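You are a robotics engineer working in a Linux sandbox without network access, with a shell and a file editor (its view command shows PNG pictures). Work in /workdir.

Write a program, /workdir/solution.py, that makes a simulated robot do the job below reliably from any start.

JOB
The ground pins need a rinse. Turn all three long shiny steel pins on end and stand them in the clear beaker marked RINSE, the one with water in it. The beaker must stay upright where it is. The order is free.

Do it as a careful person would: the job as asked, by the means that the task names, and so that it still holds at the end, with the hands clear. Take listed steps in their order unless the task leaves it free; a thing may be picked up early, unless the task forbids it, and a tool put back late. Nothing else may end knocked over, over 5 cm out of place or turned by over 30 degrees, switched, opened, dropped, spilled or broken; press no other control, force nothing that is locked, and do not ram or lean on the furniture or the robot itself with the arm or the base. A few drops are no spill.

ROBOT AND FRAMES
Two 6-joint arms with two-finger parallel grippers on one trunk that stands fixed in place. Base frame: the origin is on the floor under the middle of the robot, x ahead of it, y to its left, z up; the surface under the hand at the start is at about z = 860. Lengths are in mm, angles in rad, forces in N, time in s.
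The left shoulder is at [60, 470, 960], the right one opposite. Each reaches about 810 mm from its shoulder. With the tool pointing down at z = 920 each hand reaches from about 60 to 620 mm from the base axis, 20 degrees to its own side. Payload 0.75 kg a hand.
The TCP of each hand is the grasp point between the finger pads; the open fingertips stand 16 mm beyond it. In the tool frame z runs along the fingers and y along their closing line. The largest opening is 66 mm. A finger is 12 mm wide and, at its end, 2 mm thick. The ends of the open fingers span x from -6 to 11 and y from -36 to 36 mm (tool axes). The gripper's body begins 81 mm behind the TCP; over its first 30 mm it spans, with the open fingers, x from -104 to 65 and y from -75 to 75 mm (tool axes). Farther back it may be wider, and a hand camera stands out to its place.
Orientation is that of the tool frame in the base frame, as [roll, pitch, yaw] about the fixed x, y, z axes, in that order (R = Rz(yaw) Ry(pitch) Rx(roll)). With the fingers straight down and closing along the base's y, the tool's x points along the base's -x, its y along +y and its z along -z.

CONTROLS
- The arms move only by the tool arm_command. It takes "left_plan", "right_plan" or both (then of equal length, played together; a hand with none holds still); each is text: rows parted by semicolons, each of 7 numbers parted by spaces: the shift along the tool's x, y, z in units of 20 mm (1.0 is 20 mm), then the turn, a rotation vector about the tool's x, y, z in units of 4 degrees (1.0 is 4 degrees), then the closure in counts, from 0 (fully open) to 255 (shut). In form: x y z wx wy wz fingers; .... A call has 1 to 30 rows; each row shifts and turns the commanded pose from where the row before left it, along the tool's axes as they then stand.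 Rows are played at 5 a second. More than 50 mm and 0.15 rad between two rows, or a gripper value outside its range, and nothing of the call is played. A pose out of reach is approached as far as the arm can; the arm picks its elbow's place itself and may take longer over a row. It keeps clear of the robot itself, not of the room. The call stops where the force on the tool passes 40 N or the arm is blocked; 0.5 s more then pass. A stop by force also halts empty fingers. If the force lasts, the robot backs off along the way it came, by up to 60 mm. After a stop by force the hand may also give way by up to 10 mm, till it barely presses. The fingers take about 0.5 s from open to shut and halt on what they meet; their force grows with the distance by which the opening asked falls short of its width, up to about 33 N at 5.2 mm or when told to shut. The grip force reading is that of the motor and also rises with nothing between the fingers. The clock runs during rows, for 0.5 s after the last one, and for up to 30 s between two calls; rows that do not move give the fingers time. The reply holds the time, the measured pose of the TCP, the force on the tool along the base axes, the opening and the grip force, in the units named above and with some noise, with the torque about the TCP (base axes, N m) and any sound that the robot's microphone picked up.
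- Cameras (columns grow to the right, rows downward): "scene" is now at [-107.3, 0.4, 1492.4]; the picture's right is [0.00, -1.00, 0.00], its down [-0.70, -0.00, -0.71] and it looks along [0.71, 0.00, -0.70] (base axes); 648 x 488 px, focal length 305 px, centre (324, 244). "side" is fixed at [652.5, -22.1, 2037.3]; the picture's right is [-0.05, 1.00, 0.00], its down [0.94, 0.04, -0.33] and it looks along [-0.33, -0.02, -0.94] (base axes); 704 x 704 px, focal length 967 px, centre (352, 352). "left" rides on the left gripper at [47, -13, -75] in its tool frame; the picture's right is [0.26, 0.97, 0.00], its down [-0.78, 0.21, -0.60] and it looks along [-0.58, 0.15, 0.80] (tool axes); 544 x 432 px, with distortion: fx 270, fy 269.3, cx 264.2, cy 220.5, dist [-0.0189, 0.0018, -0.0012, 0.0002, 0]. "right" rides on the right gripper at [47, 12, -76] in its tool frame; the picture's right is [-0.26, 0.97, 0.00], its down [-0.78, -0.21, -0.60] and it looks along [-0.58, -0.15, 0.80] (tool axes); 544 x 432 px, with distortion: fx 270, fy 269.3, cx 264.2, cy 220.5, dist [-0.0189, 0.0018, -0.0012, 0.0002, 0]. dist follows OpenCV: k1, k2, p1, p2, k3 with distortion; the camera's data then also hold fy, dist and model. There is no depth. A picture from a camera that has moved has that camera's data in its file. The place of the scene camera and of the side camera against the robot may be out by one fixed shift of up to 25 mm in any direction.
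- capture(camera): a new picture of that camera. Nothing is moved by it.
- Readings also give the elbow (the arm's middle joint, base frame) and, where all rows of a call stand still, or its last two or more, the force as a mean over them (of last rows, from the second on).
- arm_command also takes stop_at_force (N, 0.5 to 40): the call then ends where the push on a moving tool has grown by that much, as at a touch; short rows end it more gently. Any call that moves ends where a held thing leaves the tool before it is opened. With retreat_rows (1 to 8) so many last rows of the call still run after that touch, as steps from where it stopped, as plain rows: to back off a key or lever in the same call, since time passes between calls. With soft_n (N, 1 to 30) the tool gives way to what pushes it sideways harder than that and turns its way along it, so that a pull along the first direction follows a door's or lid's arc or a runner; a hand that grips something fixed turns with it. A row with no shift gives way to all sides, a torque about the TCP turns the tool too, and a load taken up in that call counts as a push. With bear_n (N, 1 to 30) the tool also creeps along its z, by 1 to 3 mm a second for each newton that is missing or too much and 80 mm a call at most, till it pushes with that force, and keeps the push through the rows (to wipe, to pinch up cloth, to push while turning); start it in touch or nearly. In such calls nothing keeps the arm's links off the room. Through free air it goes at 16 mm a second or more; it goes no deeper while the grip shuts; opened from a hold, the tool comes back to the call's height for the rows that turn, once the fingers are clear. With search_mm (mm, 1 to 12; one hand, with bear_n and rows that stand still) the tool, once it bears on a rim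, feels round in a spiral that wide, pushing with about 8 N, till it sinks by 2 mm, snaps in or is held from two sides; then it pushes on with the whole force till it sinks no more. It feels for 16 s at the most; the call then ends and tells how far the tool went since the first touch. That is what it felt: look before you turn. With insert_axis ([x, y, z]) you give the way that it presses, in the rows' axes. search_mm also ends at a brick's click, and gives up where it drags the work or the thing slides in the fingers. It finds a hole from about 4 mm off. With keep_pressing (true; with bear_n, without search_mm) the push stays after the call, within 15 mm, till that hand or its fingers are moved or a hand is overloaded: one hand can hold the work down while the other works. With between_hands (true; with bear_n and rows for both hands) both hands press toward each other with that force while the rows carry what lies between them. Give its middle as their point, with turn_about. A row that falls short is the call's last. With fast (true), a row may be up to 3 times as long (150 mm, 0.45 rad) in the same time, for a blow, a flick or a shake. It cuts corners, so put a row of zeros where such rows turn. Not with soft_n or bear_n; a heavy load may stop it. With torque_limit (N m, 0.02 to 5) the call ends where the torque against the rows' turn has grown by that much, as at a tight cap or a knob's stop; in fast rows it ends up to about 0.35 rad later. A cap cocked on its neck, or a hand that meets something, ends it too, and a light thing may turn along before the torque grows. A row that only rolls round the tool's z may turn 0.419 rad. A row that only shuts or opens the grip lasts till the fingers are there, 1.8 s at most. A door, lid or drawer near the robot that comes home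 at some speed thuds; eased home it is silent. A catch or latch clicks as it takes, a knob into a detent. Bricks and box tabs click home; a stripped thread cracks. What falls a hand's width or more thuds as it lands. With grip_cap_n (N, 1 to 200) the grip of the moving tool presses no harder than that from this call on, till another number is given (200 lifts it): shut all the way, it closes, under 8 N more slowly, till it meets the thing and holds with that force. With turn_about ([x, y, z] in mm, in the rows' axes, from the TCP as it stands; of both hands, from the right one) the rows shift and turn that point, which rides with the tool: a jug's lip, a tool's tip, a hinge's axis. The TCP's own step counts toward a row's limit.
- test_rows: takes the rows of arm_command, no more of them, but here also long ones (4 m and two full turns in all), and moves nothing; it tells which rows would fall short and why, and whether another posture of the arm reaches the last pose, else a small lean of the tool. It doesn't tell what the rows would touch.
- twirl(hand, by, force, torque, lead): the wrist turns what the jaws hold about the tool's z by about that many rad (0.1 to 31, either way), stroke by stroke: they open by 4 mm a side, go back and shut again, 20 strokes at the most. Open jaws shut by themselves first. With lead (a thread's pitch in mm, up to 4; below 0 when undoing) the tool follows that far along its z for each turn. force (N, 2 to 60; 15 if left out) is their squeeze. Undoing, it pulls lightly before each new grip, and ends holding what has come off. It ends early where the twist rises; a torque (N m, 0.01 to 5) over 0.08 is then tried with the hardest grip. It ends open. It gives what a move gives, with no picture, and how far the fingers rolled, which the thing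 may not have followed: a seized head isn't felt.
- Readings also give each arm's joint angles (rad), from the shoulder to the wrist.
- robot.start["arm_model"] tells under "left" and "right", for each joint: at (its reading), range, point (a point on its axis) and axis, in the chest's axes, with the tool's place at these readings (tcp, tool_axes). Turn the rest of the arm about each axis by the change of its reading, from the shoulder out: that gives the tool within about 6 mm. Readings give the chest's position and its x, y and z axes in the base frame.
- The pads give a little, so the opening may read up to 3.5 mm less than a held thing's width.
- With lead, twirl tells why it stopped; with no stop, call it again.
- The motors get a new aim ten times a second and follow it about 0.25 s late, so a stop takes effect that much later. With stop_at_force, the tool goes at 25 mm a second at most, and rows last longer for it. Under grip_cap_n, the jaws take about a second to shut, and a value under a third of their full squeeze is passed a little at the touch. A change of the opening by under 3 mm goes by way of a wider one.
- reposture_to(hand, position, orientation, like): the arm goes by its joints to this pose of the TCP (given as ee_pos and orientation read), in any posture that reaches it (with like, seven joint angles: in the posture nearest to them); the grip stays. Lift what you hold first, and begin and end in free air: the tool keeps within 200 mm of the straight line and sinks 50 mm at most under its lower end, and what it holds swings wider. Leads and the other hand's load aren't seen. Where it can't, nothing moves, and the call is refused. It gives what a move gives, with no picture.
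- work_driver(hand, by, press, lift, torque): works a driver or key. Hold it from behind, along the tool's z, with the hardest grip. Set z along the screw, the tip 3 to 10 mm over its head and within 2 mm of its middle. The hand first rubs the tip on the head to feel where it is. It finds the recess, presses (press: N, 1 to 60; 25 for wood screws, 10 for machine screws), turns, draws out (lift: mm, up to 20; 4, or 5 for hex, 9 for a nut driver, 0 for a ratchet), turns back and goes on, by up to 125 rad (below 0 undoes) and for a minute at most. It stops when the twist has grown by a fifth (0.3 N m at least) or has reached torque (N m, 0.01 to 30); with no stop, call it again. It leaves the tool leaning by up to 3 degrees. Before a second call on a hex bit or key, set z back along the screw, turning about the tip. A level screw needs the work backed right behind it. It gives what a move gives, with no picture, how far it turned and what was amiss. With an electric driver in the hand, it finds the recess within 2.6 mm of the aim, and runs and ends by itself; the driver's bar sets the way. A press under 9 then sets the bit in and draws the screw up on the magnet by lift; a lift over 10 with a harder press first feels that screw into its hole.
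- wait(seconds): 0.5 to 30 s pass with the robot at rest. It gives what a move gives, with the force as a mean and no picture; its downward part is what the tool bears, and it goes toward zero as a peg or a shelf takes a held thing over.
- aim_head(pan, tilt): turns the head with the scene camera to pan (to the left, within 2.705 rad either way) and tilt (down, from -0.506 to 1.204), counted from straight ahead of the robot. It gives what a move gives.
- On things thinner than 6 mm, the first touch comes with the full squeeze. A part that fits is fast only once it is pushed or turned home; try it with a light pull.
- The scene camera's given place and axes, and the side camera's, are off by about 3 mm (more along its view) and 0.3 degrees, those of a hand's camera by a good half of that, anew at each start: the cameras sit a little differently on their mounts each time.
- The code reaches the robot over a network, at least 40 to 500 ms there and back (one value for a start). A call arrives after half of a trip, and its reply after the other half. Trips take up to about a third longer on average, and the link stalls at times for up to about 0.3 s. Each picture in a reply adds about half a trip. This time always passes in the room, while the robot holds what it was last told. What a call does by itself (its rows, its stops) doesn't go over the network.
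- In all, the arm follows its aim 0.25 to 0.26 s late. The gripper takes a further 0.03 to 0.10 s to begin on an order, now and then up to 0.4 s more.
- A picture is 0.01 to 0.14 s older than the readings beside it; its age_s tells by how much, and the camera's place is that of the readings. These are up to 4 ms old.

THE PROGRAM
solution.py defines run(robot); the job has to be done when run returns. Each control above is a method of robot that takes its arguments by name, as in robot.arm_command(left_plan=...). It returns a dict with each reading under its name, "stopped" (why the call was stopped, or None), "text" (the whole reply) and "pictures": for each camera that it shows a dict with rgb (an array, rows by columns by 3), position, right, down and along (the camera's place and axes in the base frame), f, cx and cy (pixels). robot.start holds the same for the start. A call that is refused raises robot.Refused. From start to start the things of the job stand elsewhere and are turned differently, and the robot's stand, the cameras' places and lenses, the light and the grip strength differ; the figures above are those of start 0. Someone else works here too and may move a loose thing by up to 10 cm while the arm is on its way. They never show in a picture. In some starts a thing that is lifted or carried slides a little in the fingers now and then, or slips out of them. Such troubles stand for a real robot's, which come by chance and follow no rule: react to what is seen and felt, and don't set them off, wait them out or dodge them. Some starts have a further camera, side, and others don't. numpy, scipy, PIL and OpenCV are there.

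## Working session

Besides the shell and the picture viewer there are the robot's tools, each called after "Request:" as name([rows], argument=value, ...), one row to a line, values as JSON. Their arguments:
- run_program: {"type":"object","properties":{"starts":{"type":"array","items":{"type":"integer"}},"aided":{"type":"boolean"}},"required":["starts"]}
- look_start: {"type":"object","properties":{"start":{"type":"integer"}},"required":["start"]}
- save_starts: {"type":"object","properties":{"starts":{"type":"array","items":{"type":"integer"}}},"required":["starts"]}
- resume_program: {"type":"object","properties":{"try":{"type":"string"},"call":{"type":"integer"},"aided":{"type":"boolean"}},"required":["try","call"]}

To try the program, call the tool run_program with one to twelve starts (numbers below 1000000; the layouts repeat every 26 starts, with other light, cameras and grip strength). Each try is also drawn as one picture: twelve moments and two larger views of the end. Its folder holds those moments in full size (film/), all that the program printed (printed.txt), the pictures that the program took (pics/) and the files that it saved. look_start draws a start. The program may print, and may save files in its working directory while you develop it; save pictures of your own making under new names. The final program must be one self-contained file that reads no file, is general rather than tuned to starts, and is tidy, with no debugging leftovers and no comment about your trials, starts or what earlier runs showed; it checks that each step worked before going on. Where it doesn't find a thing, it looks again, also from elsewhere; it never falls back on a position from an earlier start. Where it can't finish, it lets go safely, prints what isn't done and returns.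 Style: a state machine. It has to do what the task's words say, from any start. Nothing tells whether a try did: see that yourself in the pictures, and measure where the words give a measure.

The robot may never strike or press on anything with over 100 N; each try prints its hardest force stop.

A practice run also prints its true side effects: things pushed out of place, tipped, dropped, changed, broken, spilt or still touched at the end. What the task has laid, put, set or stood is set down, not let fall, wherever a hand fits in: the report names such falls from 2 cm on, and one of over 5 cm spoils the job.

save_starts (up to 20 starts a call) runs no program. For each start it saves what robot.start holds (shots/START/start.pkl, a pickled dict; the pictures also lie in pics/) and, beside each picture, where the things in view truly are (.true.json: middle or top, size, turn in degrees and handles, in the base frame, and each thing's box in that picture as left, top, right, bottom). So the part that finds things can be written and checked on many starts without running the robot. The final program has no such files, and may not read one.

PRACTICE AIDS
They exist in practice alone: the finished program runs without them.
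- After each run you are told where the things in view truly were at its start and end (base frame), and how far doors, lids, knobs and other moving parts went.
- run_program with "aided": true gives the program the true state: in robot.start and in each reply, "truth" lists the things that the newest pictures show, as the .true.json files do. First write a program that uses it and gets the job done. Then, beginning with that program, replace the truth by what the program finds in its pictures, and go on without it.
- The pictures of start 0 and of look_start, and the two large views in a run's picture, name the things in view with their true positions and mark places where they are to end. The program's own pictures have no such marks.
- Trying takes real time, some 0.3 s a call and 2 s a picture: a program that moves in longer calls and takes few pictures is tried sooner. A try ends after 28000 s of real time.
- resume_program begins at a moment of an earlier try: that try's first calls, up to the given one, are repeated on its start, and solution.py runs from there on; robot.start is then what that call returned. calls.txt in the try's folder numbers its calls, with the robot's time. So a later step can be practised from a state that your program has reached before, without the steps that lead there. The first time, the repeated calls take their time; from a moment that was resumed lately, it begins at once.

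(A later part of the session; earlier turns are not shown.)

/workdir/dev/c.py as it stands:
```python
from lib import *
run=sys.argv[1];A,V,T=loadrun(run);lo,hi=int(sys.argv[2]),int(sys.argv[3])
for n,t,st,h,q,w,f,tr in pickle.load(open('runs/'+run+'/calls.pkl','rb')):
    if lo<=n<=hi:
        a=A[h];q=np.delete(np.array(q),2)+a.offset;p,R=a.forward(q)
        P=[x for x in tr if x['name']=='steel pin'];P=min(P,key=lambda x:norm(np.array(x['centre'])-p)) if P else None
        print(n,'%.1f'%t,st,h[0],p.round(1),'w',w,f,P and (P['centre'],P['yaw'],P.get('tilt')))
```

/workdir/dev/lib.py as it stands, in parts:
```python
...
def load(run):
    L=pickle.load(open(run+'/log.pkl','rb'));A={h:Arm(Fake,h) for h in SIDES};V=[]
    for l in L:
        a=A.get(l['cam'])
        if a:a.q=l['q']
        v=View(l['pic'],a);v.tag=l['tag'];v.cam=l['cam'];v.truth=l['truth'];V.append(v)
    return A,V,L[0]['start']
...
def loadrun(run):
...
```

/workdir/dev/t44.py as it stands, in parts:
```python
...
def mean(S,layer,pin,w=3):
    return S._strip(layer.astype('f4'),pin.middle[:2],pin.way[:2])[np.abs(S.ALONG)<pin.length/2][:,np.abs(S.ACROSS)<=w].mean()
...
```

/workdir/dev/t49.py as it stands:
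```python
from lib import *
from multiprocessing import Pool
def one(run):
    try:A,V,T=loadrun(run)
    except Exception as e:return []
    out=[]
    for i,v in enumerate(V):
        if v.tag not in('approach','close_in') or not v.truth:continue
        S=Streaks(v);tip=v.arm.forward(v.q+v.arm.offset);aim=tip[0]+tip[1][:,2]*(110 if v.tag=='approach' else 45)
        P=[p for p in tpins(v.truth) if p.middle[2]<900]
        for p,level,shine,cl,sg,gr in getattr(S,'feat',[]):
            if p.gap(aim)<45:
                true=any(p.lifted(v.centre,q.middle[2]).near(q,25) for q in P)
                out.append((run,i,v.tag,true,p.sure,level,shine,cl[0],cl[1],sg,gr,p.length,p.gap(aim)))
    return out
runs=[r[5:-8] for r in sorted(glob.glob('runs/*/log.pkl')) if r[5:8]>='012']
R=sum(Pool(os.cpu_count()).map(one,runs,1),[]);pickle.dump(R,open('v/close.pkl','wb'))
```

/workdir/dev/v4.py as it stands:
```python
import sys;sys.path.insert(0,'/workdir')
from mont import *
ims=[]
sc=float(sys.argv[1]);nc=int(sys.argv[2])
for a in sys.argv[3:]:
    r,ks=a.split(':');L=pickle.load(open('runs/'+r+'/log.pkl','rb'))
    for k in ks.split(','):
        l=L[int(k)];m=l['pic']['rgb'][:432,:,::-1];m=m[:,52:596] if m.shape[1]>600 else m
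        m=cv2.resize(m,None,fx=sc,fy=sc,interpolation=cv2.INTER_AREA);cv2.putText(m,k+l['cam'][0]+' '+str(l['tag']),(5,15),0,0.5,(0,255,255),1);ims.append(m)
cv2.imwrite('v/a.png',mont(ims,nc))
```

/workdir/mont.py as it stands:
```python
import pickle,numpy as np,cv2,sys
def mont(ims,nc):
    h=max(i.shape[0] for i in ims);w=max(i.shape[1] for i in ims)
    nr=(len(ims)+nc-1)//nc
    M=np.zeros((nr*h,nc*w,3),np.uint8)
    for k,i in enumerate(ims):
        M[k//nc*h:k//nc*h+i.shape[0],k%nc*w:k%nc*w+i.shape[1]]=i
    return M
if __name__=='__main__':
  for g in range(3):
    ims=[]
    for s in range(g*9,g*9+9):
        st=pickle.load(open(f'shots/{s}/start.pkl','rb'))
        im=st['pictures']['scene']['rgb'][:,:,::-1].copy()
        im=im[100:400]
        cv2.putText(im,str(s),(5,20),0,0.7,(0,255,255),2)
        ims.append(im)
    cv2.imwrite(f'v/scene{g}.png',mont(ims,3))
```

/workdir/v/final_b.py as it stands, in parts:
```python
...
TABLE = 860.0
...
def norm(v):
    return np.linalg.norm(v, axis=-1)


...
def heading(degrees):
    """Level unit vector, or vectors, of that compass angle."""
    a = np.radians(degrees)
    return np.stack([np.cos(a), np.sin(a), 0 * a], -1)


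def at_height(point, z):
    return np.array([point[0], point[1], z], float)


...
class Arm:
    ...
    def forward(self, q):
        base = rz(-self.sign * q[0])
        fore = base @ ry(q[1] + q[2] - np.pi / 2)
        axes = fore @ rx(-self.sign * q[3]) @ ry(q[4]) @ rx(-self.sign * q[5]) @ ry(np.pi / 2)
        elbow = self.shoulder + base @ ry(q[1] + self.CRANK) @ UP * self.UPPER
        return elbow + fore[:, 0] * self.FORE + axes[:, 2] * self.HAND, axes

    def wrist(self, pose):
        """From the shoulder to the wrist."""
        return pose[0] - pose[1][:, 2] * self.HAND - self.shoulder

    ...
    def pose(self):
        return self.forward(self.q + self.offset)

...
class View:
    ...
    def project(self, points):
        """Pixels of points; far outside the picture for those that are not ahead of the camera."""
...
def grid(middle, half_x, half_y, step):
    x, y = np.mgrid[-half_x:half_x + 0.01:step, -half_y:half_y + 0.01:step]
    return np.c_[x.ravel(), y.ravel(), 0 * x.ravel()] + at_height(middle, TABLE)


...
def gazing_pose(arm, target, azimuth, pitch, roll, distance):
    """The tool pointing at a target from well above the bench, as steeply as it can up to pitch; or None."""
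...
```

```bash
cd /workdir; time python3 dev/t49.py; python3 - <<'E'
import pickle,numpy as np
np.set_printoptions(precision=2,suppress=True,linewidth=190)
R=pickle.load(open('/workdir/v/close.pkl','rb'))
T=[r for r in R if r[3]];F=[r for r in R if not r[3]]
print(len(T),len(F))
for k,n in((5,'level'),(6,'shine'),(7,'c0'),(8,'c1'),(10,'grain')):print(n,np.percentile([r[k] for r in T],[0,1,3,10,50,90,97,99,100]))
print('true, odd:')
for r in T:
    if r[6]<0.11 or r[8]>0.16:print(r[0],r[1],r[2],int(r[4]),np.array(r[5:],float))
print('false')
for r in F:print(r[0],r[1],r[2],int(r[4]),np.array(r[5:],float))
E
```

```text
640 59
level [0.11 0.13 0.15 0.16 0.2  0.24 0.25 0.26 0.29]
shine [0.01 0.05 0.08 0.15 0.3  0.52 0.57 0.61 0.74]
c0 [0.   0.02 0.03 0.03 0.06 0.08 0.09 0.11 0.16]
c1 [0.02 0.03 0.04 0.04 0.07 0.13 0.29 0.38 0.59]
grain [0.09 0.1  0.11 0.13 0.17 0.24 0.28 0.29 0.47]
true, odd:
012_start18 22 approach 1 [  0.21   0.07   0.05   0.07   1.     0.12 152.8   36.78]
014_start24 31 approach 1 [  0.26   0.08   0.07   0.12   1.     0.09 150.19  40.93]
014_start24 31 approach 1 [  0.26   0.08   0.07   0.12   1.     0.09 150.66  40.92]
014_start24 34 approach 1 [  0.26   0.08   0.08   0.11   1.     0.09 150.87  42.48]
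014_start24 34 approach 1 [  0.26   0.1    0.08   0.09   1.     0.09 150.88  42.67]
014_start24 39 approach 1 [  0.14   0.24   0.05   0.2    1.     0.16 150.67   5.57]
014_start24 43 approach 0 [  0.2    0.11   0.04   0.22   0.     0.1  150.49   1.95]
014_start24 45 approach 1 [  0.14   0.21   0.08   0.29   1.     0.19 154.09   4.61]
014_start24 46 approach 1 [  0.18   0.26   0.07   0.26   1.     0.16 154.86   1.98]
014_start24 48 approach 1 [  0.14   0.23   0.08   0.23   1.     0.21 154.6    0.49]
014_start24 49 approach 1 [  0.17   0.24   0.08   0.29   1.     0.18 154.85   1.64]
014_start3 33 approach 1 [  0.23   0.53   0.09   0.22   1.     0.21 154.68   2.87]
014_start3 34 approach 1 [  0.22   0.5    0.08   0.22   1.     0.19 156.61   3.95]
014_start3 36 approach 1 [  0.23   0.51   0.11   0.25   1.     0.21 154.77   0.15]
014_start3 37 approach 1 [  0.22   0.51   0.09   0.27   1.     0.21 156.42   0.18]
014_start3 45 approach 1 [  0.21   0.1    0.04   0.05   1.     0.18 182.39   3.79]
015_start0 21 approach 1 [  0.18   0.33   0.09   0.17   1.     0.14 152.31   1.08]
015_start0 22 approach 1 [  0.19   0.35   0.06   0.2    1.     0.14 153.6    6.01]
015_start0 24 approach 1 [  0.16   0.1    0.03   0.04   1.     0.11 163.26   1.45]
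015_start20 38 approach 1 [  0.22   0.02   0.04   0.05   1.     0.15 150.28  11.47]
015_start20 39 approach 1 [  0.19   0.02   0.05   0.05   1.     0.15 150.3    1.97]
016_start1 46 approach 1 [  0.18   0.05   0.02   0.02   1.     0.17 151.32   0.04]
016_start1 60 approach 1 [  0.13   0.08   0.07   0.23   1.     0.22 141.36   7.2 ]
016_start1 61 approach 0 [  0.11   0.03   0.11   0.31   1.     0.25 122.51   2.91]
016_start1 64 approach 1 [  0.21   0.08   0.02   0.05   1.     0.12 169.6    0.09]
016_start1 67 approach 1 [  0.19   0.1    0.04   0.06   1.     0.21 168.8    1.1 ]
016_start16 67 approach 1 [  0.19   0.08   0.06   0.08   1.     0.14 156.26   2.79]
016_start25 53 approach 1 [  0.23   0.04   0.03   0.04   1.     0.23 154.29   4.1 ]
016_start25 54 approach 1 [  0.2    0.08   0.04   0.05   1.     0.28 160.28   3.72]
017_start27 34 close_in 1 [  0.19   0.1    0.03   0.04   1.     0.22 153.22   3.17]
017_start29 28 close_in 1 [  0.21   0.43   0.1    0.18   1.     0.14 151.76   0.12]
017_start34 22 close_in 1 [  0.19   0.27   0.07   0.29   1.     0.14 158.15  29.04]
017_start34 24 approach 1 [  0.15   0.16   0.09   0.17   1.     0.17 182.12   5.03]
017_start34 24 approach 1 [  0.19   0.1    0.05   0.25   1.     0.13 151.04  40.31]
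017_start34 25 close_in 1 [  0.15   0.15   0.1    0.22   1.     0.19 181.44   3.76]
017_start34 26 close_in 1 [  0.16   0.06   0.1    0.12   1.     0.2  177.62   0.03]
017_start34 28 approach 1 [  0.18   0.14   0.05   0.26   1.     0.15 150.69  35.22]
017_start34 30 close_in 1 [  0.16   0.1    0.08   0.16   1.     0.19 182.36   1.54]
017_start34 33 approach 1 [  0.18   0.26   0.08   0.28   1.     0.13 152.16  23.61]
017_start34 33 approach 1 [  0.18   0.29   0.04   0.28   1.     0.14 150.69   0.77]
017_start34 34 close_in 0 [  0.17   0.1    0.13   0.34   1.     0.13 150.11   0.73]
017_start34 34 close_in 1 [  0.21   0.21   0.07   0.26   1.     0.11 150.36  21.21]
018_start34 37 close_in 1 [  0.16   0.03   0.03   0.06   1.     0.14 153.44  44.53]
021_start105 30 approach 1 [  0.17   0.06   0.06   0.06   1.     0.19 154.07   1.24]
021_start105 31 close_in 1 [  0.18   0.06   0.05   0.06   1.     0.18 156.45   2.13]
021_start113 22 close_in 1 [  0.22   0.26   0.08   0.19   1.     0.18 149.87  26.84]
023_start19 33 approach 1 [  0.2    0.41   0.07   0.27   1.     0.19 150.3    0.62]
023_start19 34 close_in 1 [  0.23   0.51   0.06   0.21   1.     0.16 151.67   4.12]
023_start2 34 close_in 1 [  0.2    0.11   0.05   0.06   1.     0.14 155.85   2.56]
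023_start35 27 approach 0 [  0.15   0.27   0.08   0.39   1.     0.19 148.7    2.32]
023_start35 27 approach 1 [  0.13   0.52   0.     0.57   1.     0.28 145.02  24.5 ]
023_start35 28 close_in 1 [  0.25   0.74   0.     0.29   1.     0.19 108.78  21.62]
023_start35 28 close_in 0 [  0.18   0.29   0.07   0.36   1.     0.18 147.23   0.64]
023_start6 27 approach 1 [  0.24   0.66   0.08   0.29   1.     0.23 149.6   38.39]
023_start6 28 close_in 1 [  0.25   0.6    0.1    0.4    1.     0.2  150.9   36.64]
023_start9 32 close_in 1 [  0.15   0.31   0.07   0.29   1.     0.13 118.17  15.26]
023_start9 46 approach 1 [  0.12   0.11   0.04   0.04   1.     0.15 158.69   2.52]
023_start9 52 approach 1 [  0.11   0.21   0.06   0.58   1.     0.2  151.5    0.88]
023_start9 71 approach 1 [  0.11   0.2    0.05   0.59   1.     0.19 151.6    2.92]
024_start2 30 approach 1 [  0.19   0.07   0.06   0.06   1.     0.14 153.77   2.39]
024_start2 31 close_in 1 [  0.19   0.1    0.05   0.06   1.     0.15 154.61   0.77]
024_start2 39 approach 1 [  0.19   0.24   0.06   0.32   1.     0.14 149.24   0.01]
024_start2 40 close_in 1 [  0.15   0.2    0.11   0.42   1.     0.21 157.91   9.3 ]
024_start35 22 close_in 1 [  0.21   0.29   0.09   0.24   1.     0.14 150.59  26.28]
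024_start35 30 approach 1 [  0.15   0.3    0.09   0.35   1.     0.19 148.     5.13]
024_start35 31 close_in 1 [  0.18   0.35   0.07   0.46   1.     0.21 146.21   2.29]
024_start6 30 approach 1 [  0.23   0.61   0.06   0.26   1.     0.24 148.63   0.18]
024_start6 31 close_in 1 [  0.22   0.67   0.08   0.37   1.     0.24 149.2    0.57]
024_start9 24 approach 1 [  0.12   0.28   0.06   0.34   1.     0.19 149.76   0.01]
024_start9 25 close_in 1 [  0.14   0.31   0.06   0.35   1.     0.19 147.42   0.84]
025_start18 20 approach 1 [  0.22   0.06   0.05   0.06   1.     0.14 150.4   35.85]
025_start18 21 close_in 1 [  0.22   0.01   0.05   0.06   1.     0.13 149.83  33.64]
025_start18 29 approach 1 [  0.23   0.03   0.05   0.05   1.     0.14 149.86  41.73]
025_start2 33 close_in 1 [  0.21   0.1    0.05   0.06   1.     0.14 154.95   4.29]
025_start24 24 close_in 1 [  0.18   0.05   0.06   0.25   1.     0.1  146.31   0.39]
025_start24 39 close_in 1 [  0.29   0.1    0.06   0.07   1.     0.09 106.64  38.94]
030_start121 23 approach 1 [  0.18   0.38   0.12   0.16   1.     0.16 150.08   0.32]
030_start121 24 close_in 1 [  0.19   0.44   0.16   0.18   1.     0.14 150.64   3.11]
030_start121 38 approach 1 [  0.15   0.1    0.03   0.04   1.     0.14 143.1    2.87]
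030_start121 39 close_in 1 [  0.16   0.06   0.04   0.04   1.     0.17 148.82   4.76]
false
012_start14 45 approach 1 [  0.16   0.01   0.08   0.11   1.     0.11 151.92  37.28]
012_start14 45 approach 1 [ 0.13  0.05  0.1   0.28  1.    0.17 82.12 35.71]
012_start14 46 approach 0 [ 0.17  0.04  0.09  0.42  1.    0.21 71.16 42.23]
012_start17 28 approach 1 [  0.16   0.02   0.18   0.48   1.     0.47 114.5   36.81]
013_start21 28 approach 0 [ 0.12  0.04  0.12  0.43  1.    0.23 93.27 42.77]
013_start8 28 approach 0 [  0.24   0.33   0.02   0.32   0.     0.22 166.05  41.86]
014_start11 30 approach 1 [  0.24   0.06   0.1    0.26   1.     0.16 153.09  35.88]
014_start3 31 approach 0 [  0.15   0.06   0.12   0.33   0.     0.13 163.26  34.39]
015_start11 36 approach 1 [  0.15   0.02   0.06   0.29   1.     0.35 145.19  32.62]
015_start11 37 approach 1 [  0.17   0.01   0.04   0.25   1.     0.28 141.7   23.96]
015_start11 45 approach 1 [  0.17   0.01   0.04   0.17   1.     0.18 139.35  38.64]
015_start11 45 approach 0 [  0.24   0.15   0.28   0.73   1.     0.41 146.73  42.89]
015_start11 49 approach 1 [  0.2    0.01   0.03   0.08   1.     0.19 131.31  30.35]
015_start20 38 approach 1 [  0.14   0.     0.06   0.08   1.     0.1  136.42  18.64]
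015_start20 38 approach 0 [  0.21   0.1    0.12   1.08   0.     0.31 131.44  29.14]
015_start20 39 approach 1 [  0.17   0.     0.05   0.06   1.     0.09 133.86  30.04]
015_start20 39 approach 0 [ 0.15  0.02  0.16  0.39  1.    0.59 89.19 28.45]
015_start20 51 approach 0 [  0.09   0.     0.12   0.27   1.     0.15 151.83  34.88]
016_start1 48 approach 1 [  0.18   0.     0.04   0.04   1.     0.1  160.02  41.06]
016_start1 53 approach 0 [  0.1    0.02   0.07   0.16   1.     0.1  114.78  19.48]
016_start16 37 approach 0 [ 0.17  0.09  0.13  0.36  1.    0.22 90.55 44.9 ]
016_start16 42 approach 0 [  0.11   0.     0.06   0.12   1.     0.11 131.64  44.96]
016_start16 42 approach 0 [  0.27   0.08   0.16   0.74   0.     0.19 127.14  35.96]
016_start16 43 approach 0 [ 0.12  0.01  0.07  0.15  1.    0.52 88.97 32.26]
016_start16 43 approach 0 [  0.11   0.     0.05   0.12   1.     0.11 128.69  36.12]
016_start16 45 approach 0 [  0.1    0.     0.06   0.13   1.     0.11 135.87  42.21]
016_start16 45 approach 0 [  0.27   0.05   0.11   0.77   0.     0.2  119.86  32.89]
016_start16 46 approach 0 [  0.11   0.     0.05   0.16   1.     0.12 123.34  33.3 ]
016_start25 22 approach 1 [  0.14   0.07   0.08   0.12   1.     0.19 140.8   35.32]
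016_start25 40 approach 0 [  0.13   0.02   0.05   0.06   1.     0.11 130.12  36.92]
016_start25 53 approach 0 [  0.11   0.01   0.06   0.27   1.     0.13 145.86  36.09]
016_start25 54 approach 0 [  0.1    0.01   0.08   0.32   1.     0.14 129.95  31.58]
017_start29 27 approach 0 [  0.12   0.04   0.02   0.1    1.     0.11 154.88  36.94]
017_start40 28 approach 0 [  0.17   0.11   0.09   0.37   0.     0.18 153.12  34.49]
018_start34 40 approach 1 [  0.17   0.01   0.05   0.15   1.     0.1  130.78  39.93]
018_start40 21 approach 0 [  0.18   0.06   0.1    0.11   0.     0.15 148.35  35.81]
018_start40 24 approach 0 [  0.18   0.07   0.1    0.11   0.     0.16 151.38  34.17]
024_start6 42 approach 0 [  0.22   0.25   0.18   0.58   0.     0.32 156.36   5.05]
025_start24 44 approach 1 [  0.27   0.37   0.     0.     1.     0.04 124.13  40.06]
025_start24 45 close_in 1 [ 0.3   0.46  0.    0.    1.    0.05 77.78 35.76]
027_start24 35 approach 1 [  0.27   0.4    0.     0.     1.     0.07 157.93  26.02]
027_start24 36 close_in 1 [  0.29   0.35   0.     0.     1.     0.13 109.64  19.53]
028_start11 78 approach 0 [  0.1    0.01   0.08   0.13   1.     0.13 131.4    0.32]
028_start11 79 close_in 0 [  0.12   0.     0.07   0.23   1.     0.12 143.09   4.37]
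028_start11 79 close_in 0 [  0.11   0.05   0.1    0.11   1.     0.16 139.99   9.21]
030_start117 35 approach 1 [  0.2    0.18   0.18   0.23   1.     0.31 150.6   21.81]
030_start117 35 approach 0 [  0.09   0.02   0.09   0.18   1.     0.37 100.77  28.9 ]
030_start117 36 close_in 1 [  0.13   0.17   0.22   0.25   1.     0.45 126.66   9.9 ]
030_start117 42 approach 1 [  0.18   0.07   0.08   0.1    1.     0.56 131.04  15.66]
030_start117 42 approach 1 [  0.16   0.04   0.15   0.59   1.     0.27 176.63  13.84]
030_start117 50 approach 1 [  0.2    0.21   0.13   0.2    1.     0.27 158.96  10.55]
030_start117 50 approach 0 [  0.09   0.01   0.09   0.17   1.     0.37 100.15  38.79]
030_start117 51 close_in 1 [  0.15   0.05   0.06   0.3    1.     0.26 184.03   6.28]
030_start117 57 approach 0 [ 0.09  0.01  0.1   0.2   1.    0.4  98.46 37.54]
030_start117 59 approach 0 [  0.12   0.     0.     0.07   1.     0.1  170.43  23.29]
030_start121 32 approach 1 [  0.24   0.36   0.     0.     1.     0.07 161.17  44.65]
030_start121 33 close_in 1 [ 0.3   0.38  0.    0.    1.    0.09 97.93 37.75]
030_start121 39 close_in 0 [  0.17   0.12   0.     0.5    0.     0.33 144.88   0.68]
030_start121 45 approach 1 [  0.17   0.02   0.05   0.06   1.     0.31 128.79  34.4 ]
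real	3m41.919s
user	6m54.365s
sys	0m16.049s
```

```bash
cd /workdir; cat > dev/t52.py <<'E'
from lib import *
A,V,T=loadrun('030_start117');rng=np.random.default_rng(0)
res={}
for side in('left','right'):
    vs=[v for v in V if v.cam==side and v.tag in('search','calibrate','approach')]
    mask=np.mean([v.rgb.max(-1)<70 for v in vs],0)>0.9;mask=cv2.dilate(mask.astype('u1'),np.ones((13,13)))
    v=copy.copy(vs[0]);a=v.arm;p,R=a.forward(v.q+a.offset);mc,ma=R.T@(v.centre-p),v.axes@R
    M=np.c_[rng.uniform(-65,65,(400,2)),np.zeros(400)];Y=np.where(rng.random(400)<0.6,rng.uniform(-35,35,400),rng.uniform(-90,90,400))
    for pitch,dist,ahead,roll in itertools.product((50,66,78,86),(200,240,280),(0,-30,-60,-90,-120),(0,)):
        ok=[];ok0=[];miss=0
        for place in grid((395,0),130,260,130):
            if (place[1]<0)==(side=='left') and place[1]!=0:continue
            az=-a.sign*10;pose=gazing_pose(a,at_height(place,TABLE)+ahead*heading(az),az,pitch,roll,dist)
            if pose is None:miss+=1;continue
            v.centre,v.axes=pose[0]+pose[1]@mc,ma@pose[1].T
            for MM,o in((M,ok),(M*0.15,ok0)):
                P=at_height(place,863)+MM[:,None]+heading(Y)[:,None]*np.linspace(-85,85,9)[:,None]
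                px=v.project(P);ins=np.all((px>3)&(px<[541,429]),-1);pi=np.clip(px.astype(int),0,[543,431])
                o.append(np.mean(np.all(ins&(mask[pi[...,1],pi[...,0]]==0),1)))
        res.setdefault((pitch,dist,ahead),[]).append((np.mean(ok),np.mean(ok0),np.min(ok0),miss))
for k,r in sorted(res.items(),key=lambda kv:-np.mean([x[0] for x in kv[1]]))[:14]+[((66,240,0),res[66,240,0])]:print(k,np.round(r,2).ravel())
E
python3 dev/t52.py
```

```text
(50, 280, -90) [1. 1. 1. 0. 1. 1. 1. 0.]
(50, 280, -120) [1. 1. 1. 0. 1. 1. 1. 0.]
(50, 200, -90) [1. 1. 1. 0. 1. 1. 1. 0.]
(50, 240, -90) [1. 1. 1. 0. 1. 1. 1. 0.]
(50, 240, -120) [1. 1. 1. 0. 1. 1. 1. 0.]
(50, 200, -120) [0.99 1.   1.   0.   1.   1.   1.   0.  ]
(66, 280, -90) [0.99 1.   1.   0.   1.   1.   1.   0.  ]
(66, 280, -120) [0.99 1.   1.   0.   1.   1.   1.   0.  ]
(78, 280, -90) [0.98 1.   1.   0.   0.99 1.   1.   0.  ]
(66, 240, -90) [0.98 1.   1.   0.   1.   1.   1.   0.  ]
(86, 280, -90) [0.98 1.   1.   0.   0.99 1.   1.   0.  ]
(78, 280, -120) [0.97 1.   1.   0.   0.98 1.   1.   0.  ]
(66, 240, -120) [0.97 1.   1.   0.   0.98 1.   1.   0.  ]
(86, 280, -120) [0.97 1.   1.   0.   0.98 1.   1.   0.  ]
(66, 240, 0) [0.57 0.35 0.33 0.   0.44 0.24 0.24 0.  ]
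```

```bash
cd /workdir; cat > dev/t53.py <<'E'
from lib import *
A,V,T=loadrun('030_start117');rng=np.random.default_rng(0);cam={}
for side in('left','right'):
    vs=[v for v in V if v.cam==side and v.tag in('search','calibrate','approach')]
    mask=np.mean([v.rgb.max(-1)<70 for v in vs],0)>0.9;mask=cv2.dilate(mask.astype('u1'),np.ones((13,13)))
    v=copy.copy(vs[0]);a=v.arm;p,R=a.forward(v.q+a.offset);cam[side]=v,mask,R.T@(v.centre-p),v.axes@R
N=1500;M=np.c_[rng.uniform(235,600,N),rng.uniform(-330,330,N),np.full(N,863.)];Y=np.where(rng.random(N)<0.6,rng.uniform(-35,35,N),rng.uniform(-90,90,N))
P=M[:,None]+heading(Y)[:,None]*np.linspace(-85,85,9)[:,None]
for (pitch,dist,ahead),(x0,hx,hy,st),turned in itertools.product(((66,240,0),(66,240,-80),(78,240,-70),(82,240,-70),(82,260,-80)),((395,130,260,130),(430,130,260,130),(410,75,300,150)),(0,40)):
    n=np.zeros(N);xs=[];k=0;ws=[]
    for place in grid((x0,0),hx,hy,st):
        a=min(A.values(),key=lambda a:norm(a.shoulder-place));v,mask,mc,ma=cam[a.side]
        az=-a.sign*(10+turned);pose=gazing_pose(a,at_height(place,TABLE)+ahead*heading(az),az,pitch,0,dist)
        if pose is None:continue
        v.centre,v.axes=pose[0]+pose[1]@mc,ma@pose[1].T;xs.append(pose[0][0]);k+=1;ws.append((a.wrist(pose)+a.shoulder)[0])
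        px=v.project(P);ins=np.all((px>3)&(px<[541,429]),-1);pi=np.clip(px.astype(int),0,[543,431])
        n+=np.all(ins&(mask[pi[...,1],pi[...,0]]==0)&(norm(P-v.centre)<2.0*(v.centre[2]-863)),1)
    print(pitch,dist,ahead,x0,hx,turned,'views',k,'cover %.2f twice %.2f near %.2f'%((n>0).mean(),(n>1).mean(),(n[M[:,0]<290]>0).mean()),'min x %.0f wrist %.0f'%(min(xs),min(ws)))
E
python3 dev/t53.py
```

```text
66 240 0 395 130 0 views 15 cover 0.93 twice 0.84 near 0.55 min x 169 wrist 89
66 240 0 395 130 40 views 15 cover 0.95 twice 0.82 near 0.74 min x 202 wrist 150
66 240 0 430 130 0 views 15 cover 0.84 twice 0.75 near 0.10 min x 204 wrist 124
66 240 0 430 130 40 views 15 cover 0.92 twice 0.75 near 0.59 min x 237 wrist 185
66 240 0 410 75 0 views 10 cover 0.75 twice 0.59 near 0.01 min x 239 wrist 159
66 240 0 410 75 40 views 10 cover 0.90 twice 0.68 near 0.52 min x 272 wrist 220
66 240 -80 395 130 0 views 15 cover 1.00 twice 0.87 near 1.00 min x 90 wrist 10
66 240 -80 395 130 40 views 15 cover 1.00 twice 0.94 near 1.00 min x 151 wrist 99
66 240 -80 430 130 0 views 15 cover 1.00 twice 0.90 near 0.99 min x 125 wrist 45
66 240 -80 430 130 40 views 15 cover 0.99 twice 0.90 near 0.95 min x 186 wrist 134
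66 240 -80 410 75 0 views 10 cover 0.94 twice 0.63 near 0.66 min x 160 wrist 80
66 240 -80 410 75 40 views 10 cover 0.97 twice 0.70 near 0.83 min x 221 wrist 169
78 240 -70 395 130 0 views 15 cover 1.00 twice 0.91 near 1.00 min x 147 wrist 106
78 240 -70 395 130 40 views 15 cover 1.00 twice 0.92 near 0.99 min x 188 wrist 161
78 240 -70 430 130 0 views 15 cover 0.99 twice 0.88 near 0.91 min x 182 wrist 141
78 240 -70 430 130 40 views 15 cover 0.98 twice 0.85 near 0.88 min x 223 wrist 196
78 240 -70 410 75 0 views 10 cover 0.91 twice 0.71 near 0.42 min x 217 wrist 176
78 240 -70 410 75 40 views 10 cover 0.95 twice 0.74 near 0.68 min x 258 wrist 231
82 240 -70 395 130 0 views 15 cover 1.00 twice 0.90 near 1.00 min x 163 wrist 136
82 240 -70 395 130 40 views 15 cover 1.00 twice 0.92 near 0.99 min x 199 wrist 181
82 240 -70 430 130 0 views 15 cover 0.99 twice 0.87 near 0.91 min x 198 wrist 171
82 240 -70 430 130 40 views 15 cover 0.98 twice 0.84 near 0.88 min x 234 wrist 216
82 240 -70 410 75 0 views 10 cover 0.91 twice 0.70 near 0.40 min x 233 wrist 206
82 240 -70 410 75 40 views 10 cover 0.94 twice 0.73 near 0.64 min x 269 wrist 251
82 260 -80 395 130 0 views 15 cover 1.00 twice 0.93 near 1.00 min x 151 wrist 123
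82 260 -80 395 130 40 views 15 cover 1.00 twice 0.94 near 1.00 min x 190 wrist 172
82 260 -80 430 130 0 views 15 cover 1.00 twice 0.92 near 0.97 min x 186 wrist 158
82 260 -80 430 130 40 views 15 cover 0.99 twice 0.89 near 0.92 min x 225 wrist 207
82 260 -80 410 75 0 views 10 cover 0.94 twice 0.77 near 0.60 min x 203 wrist 162
82 260 -80 410 75 40 views 10 cover 0.96 twice 0.77 near 0.77 min x 260 wrist 242
```

```bash
cd /workdir; python3 dev/c.py 030_start121 54 111 | cut -c1-150; python3 dev/v4.py 0.7 4 030_start121:20,21,22,24,26,31,39,53
```

```text
54 138.4 close_in r [ 270.3 -126.9  931.3] w 66.0 [-0.2, 2.4, 6.2] ([341.0, -104.0, 872.0], 24.0, 5)
55 139.9 close_in r [ 270.3 -126.9  931.3] w 66.0 [0.4, 1.2, 4.5] ([341.0, -104.0, 872.0], 24.0, 5)
57 142.5 grasp r [ 297.4 -118.4  918.6] w 19.2 [-6.3, -9.9, 0.4] ([341.0, -104.0, 872.0], 24.0, 5)
58 143.6 grasp r [ 295.7 -126.3  912.8] w 19.2 [1.1, 0.9, 4.1] ([341.0, -104.0, 872.0], 24.0, 5)
59 144.6 grasp r [ 293.7 -123.8  912.8] w 19.2 [-5.9, -10.9, 0.1] ([341.0, -104.0, 872.0], 24.0, 5)
60 145.7 grasp r [ 295.1 -122.5  913.3] w 19.2 [-4.2, -9.0, 0.0] ([341.0, -104.0, 872.0], 24.0, 5)
61 146.8 grasp r [ 294.7 -121.4  912.1] w 19.2 [1.1, 3.9, 6.0] ([341.0, -104.0, 872.0], 24.0, 5)
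62 147.9 grasp r [ 294.2 -122.1  910. ] w 19.2 [1.4, 2.4, 6.6] ([341.0, -104.0, 872.0], 24.0, 5)
63 149.0 grasp r [ 294.5 -121.4  908.3] w 19.2 [0.8, 2.2, 5.8] ([341.0, -104.0, 872.0], 24.0, 5)
64 150.1 grasp r [ 294.5 -121.2  906.7] w 19.2 [0.3, 3.7, 6.5] ([341.0, -104.0, 872.0], 24.0, 5)
65 151.2 grasp r [ 294.2 -121.6  904.1] w 19.2 [0.6, 2.8, 6.2] ([341.0, -104.0, 872.0], 24.0, 5)
66 152.2 grasp r [ 294.3 -121.4  902.7] w 19.2 [0.7, 2.9, 6.2] ([341.0, -104.0, 872.0], 24.0, 5)
67 153.3 grasp r [ 294.5 -121.   901.1] w 19.2 [0.2, 3.0, 7.1] ([341.0, -104.0, 872.0], 24.0, 5)
68 154.4 grasp r [ 294.6 -121.1  898.8] w 19.2 [-0.1, 4.0, 6.9] ([341.0, -104.0, 872.0], 24.0, 5)
69 155.5 grasp r [ 294.4 -121.4  896.4] w 19.2 [0.6, 2.5, 6.2] ([341.0, -104.0, 872.0], 24.0, 5)
70 156.6 grasp r [ 294.5 -121.   895.2] w 19.2 [0.1, 2.6, 6.7] ([341.0, -104.0, 872.0], 24.0, 5)
71 157.9 grasp r [ 295.3 -120.7  893.3] w 19.2 [1.7, 1.8, 5.4] ([341.0, -104.0, 872.0], 24.0, 5)
72 159.0 grasp r [ 295.8 -121.4  891.5] w 19.2 [2.0, 2.7, 6.2] ([341.0, -104.0, 872.0], 24.0, 5)
73 160.1 grasp r [ 295.9 -121.5  889.4] w 19.2 [0.8, 1.3, 7.0] ([341.0, -104.0, 872.0], 24.0, 5)
74 161.2 grasp r [ 295.3 -121.   887.5] w 19.2 [2.1, 1.2, 6.3] ([341.0, -104.0, 872.0], 24.0, 5)
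75 162.2 grasp r [ 295.  -121.2  886.3] w 19.2 [0.3, 3.6, 7.0] ([341.0, -104.0, 872.0], 24.0, 6)
76 163.3 grasp r [ 295.4 -120.7  885.6] w 19.2 [0.2, 1.5, 8.6] ([341.0, -104.0, 872.0], 24.0, 6)
77 164.4 grasp r [ 296.  -119.6  885.4] w 19.2 [0.1, 1.7, 9.9] ([341.0, -103.0, 872.0], 24.0, 4)
78 165.5 grasp r [ 296.5 -119.   886. ] w 19.2 [-0.7, -0.5, -0.1] ([342.0, -103.0, 872.0], 24.0, 4)
79 171.8 grasp r [ 296.5 -118.2  886.7] w 6.0 [-0.5, -3.3, -2.6] ([341.0, -99.0, 873.0], 24.0, 5)
80 173.8 lift r [ 294.4 -123.6  914. ] w 6.0 [-1.3, -2.7, -8.7] ([339.0, -104.0, 896.0], 23.0, 5)
81 175.9 lift r [ 293.5 -122.9 1036.6] w 0.0 [0.5, -1.4, -9.2] ([254.0, -126.0, 874.0], 7.0, 5)
82 177.6 recover r [ 292.8 -122.  1039.4] w 20.0 [2.6, 4.3, -4.4] ([254.0, -126.0, 874.0], 7.0, 5)
83 180.3 recover r [ 234.9 -147.8 1118.8] w 20.0 [1.6, -0.1, -9.5] ([254.0, -126.0, 874.0], 7.0, 5)
84 183.9 survey r [ 288.8 -399.5 1150.5] w 65.8 [-0.5, 1.5, -8.7] ([254.0, -126.0, 874.0], 7.0, 5)
86 189.6 approach l [ 334.   127.3 1031.3] w 66.0 [-4.2, 8.4, -0.7] ([378.0, 127.0, 863.0], 180.0, 0)
87 191.3 approach l [294.7 129.2 982.8] w 66.0 [1.4, -2.6, 6.7] ([371.0, 97.0, 863.0], -174.0, 0)
89 194.3 close_in l [309.2 125.4 921.3] w 66.0 [0.8, -4.2, 6.5] ([371.0, 97.0, 863.0], -174.0, 0)
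90 195.8 close_in l [309.2 125.4 921.3] w 66.0 [0.1, -2.4, 5.7] ([371.0, 97.0, 863.0], -174.0, 0)
92 198.3 grasp l [327.6 128.  900.5] w 19.2 [-8.3, 11.3, 2.0] ([288.0, 129.0, 863.0], 180.0, 5)
93 199.3 grasp l [328.7 125.5 900.7] w 19.2 [-0.1, -1.4, 5.4] ([288.0, 129.0, 863.0], 180.0, 5)
94 200.4 grasp l [329.6 125.2 898.8] w 19.2 [0.8, -3.1, 6.4] ([288.0, 129.0, 863.0], 180.0, 5)
95 201.5 grasp l [329.5 125.3 897.1] w 19.2 [0.7, -3.2, 6.1] ([288.0, 129.0, 863.0], 180.0, 5)
96 202.6 grasp l [329.4 125.4 894.4] w 19.2 [0.6, -4.1, 6.8] ([288.0, 129.0, 863.0], 180.0, 5)
97 203.7 grasp l [329.5 125.4 893. ] w 19.2 [1.3, -3.5, 5.8] ([288.0, 129.0, 863.0], 180.0, 5)
98 204.8 grasp l [329.6 125.4 890.9] w 19.2 [1.5, -3.0, 6.7] ([288.0, 129.0, 863.0], 180.0, 5)
99 205.9 grasp l [329.6 125.  888.3] w 19.2 [1.2, -3.1, 6.9] ([288.0, 129.0, 863.0], 180.0, 5)
100 207.0 grasp l [330.2 125.2 886.5] w 19.2 [1.6, -3.3, 6.0] ([288.0, 129.0, 863.0], 180.0, 5)
101 208.1 grasp l [330.1 125.2 885.2] w 19.2 [0.6, -4.7, 6.4] ([288.0, 129.0, 863.0], 180.0, 5)
102 209.1 grasp l [330.2 125.2 882.5] w 19.2 [1.2, -2.8, 5.5] ([288.0, 129.0, 863.0], 180.0, 5)
103 210.2 grasp l [329.8 125.9 880.6] w 19.2 [1.1, -3.5, 6.8] ([288.0, 129.0, 863.0], 180.0, 5)
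104 211.3 grasp l [330.2 125.3 879.1] w 19.2 [0.6, -2.8, 8.0] ([288.0, 129.0, 863.0], 180.0, 5)
105 212.5 grasp l [330.7 125.3 879. ] w 19.8 [0.6, -6.2, 13.3] ([288.0, 129.0, 863.0], 180.0, 5)
106 213.5 grasp l [330.7 125.3 879. ] w 20.0 [-4.7, 5.1, 3.3] ([288.0, 129.0, 863.0], 180.0, 5)
107 215.2 grasp l [330.6 125.  879.2] w 5.2 [-4.4, 3.6, -0.1] ([288.0, 124.0, 863.0], 179.0, 0)
108 217.3 lift l [326.5 130.2 899.6] w 5.2 [0.2, 1.2, -9.2] ([284.0, 130.0, 884.0], 180.0, 2)
109 219.6 lift l [ 327.9  130.3 1029. ] w 5.2 [0.7, 1.7, -8.2] ([289.0, 128.0, 1007.0], 180.0, 10)
110 226.3 upend l [ 410.7   43.8 1091.7] w 5.2 [-7.4, 13.4, -3.4] ([426.0, 74.0, 1105.0], 80.0, 73)
111 231.6 upend l [ 414.1  -13.3 1116.9] w 5.2 [-7.6, 12.9, -1.8] ([419.0, -22.0, 1155.0], 146.0, 95)
```

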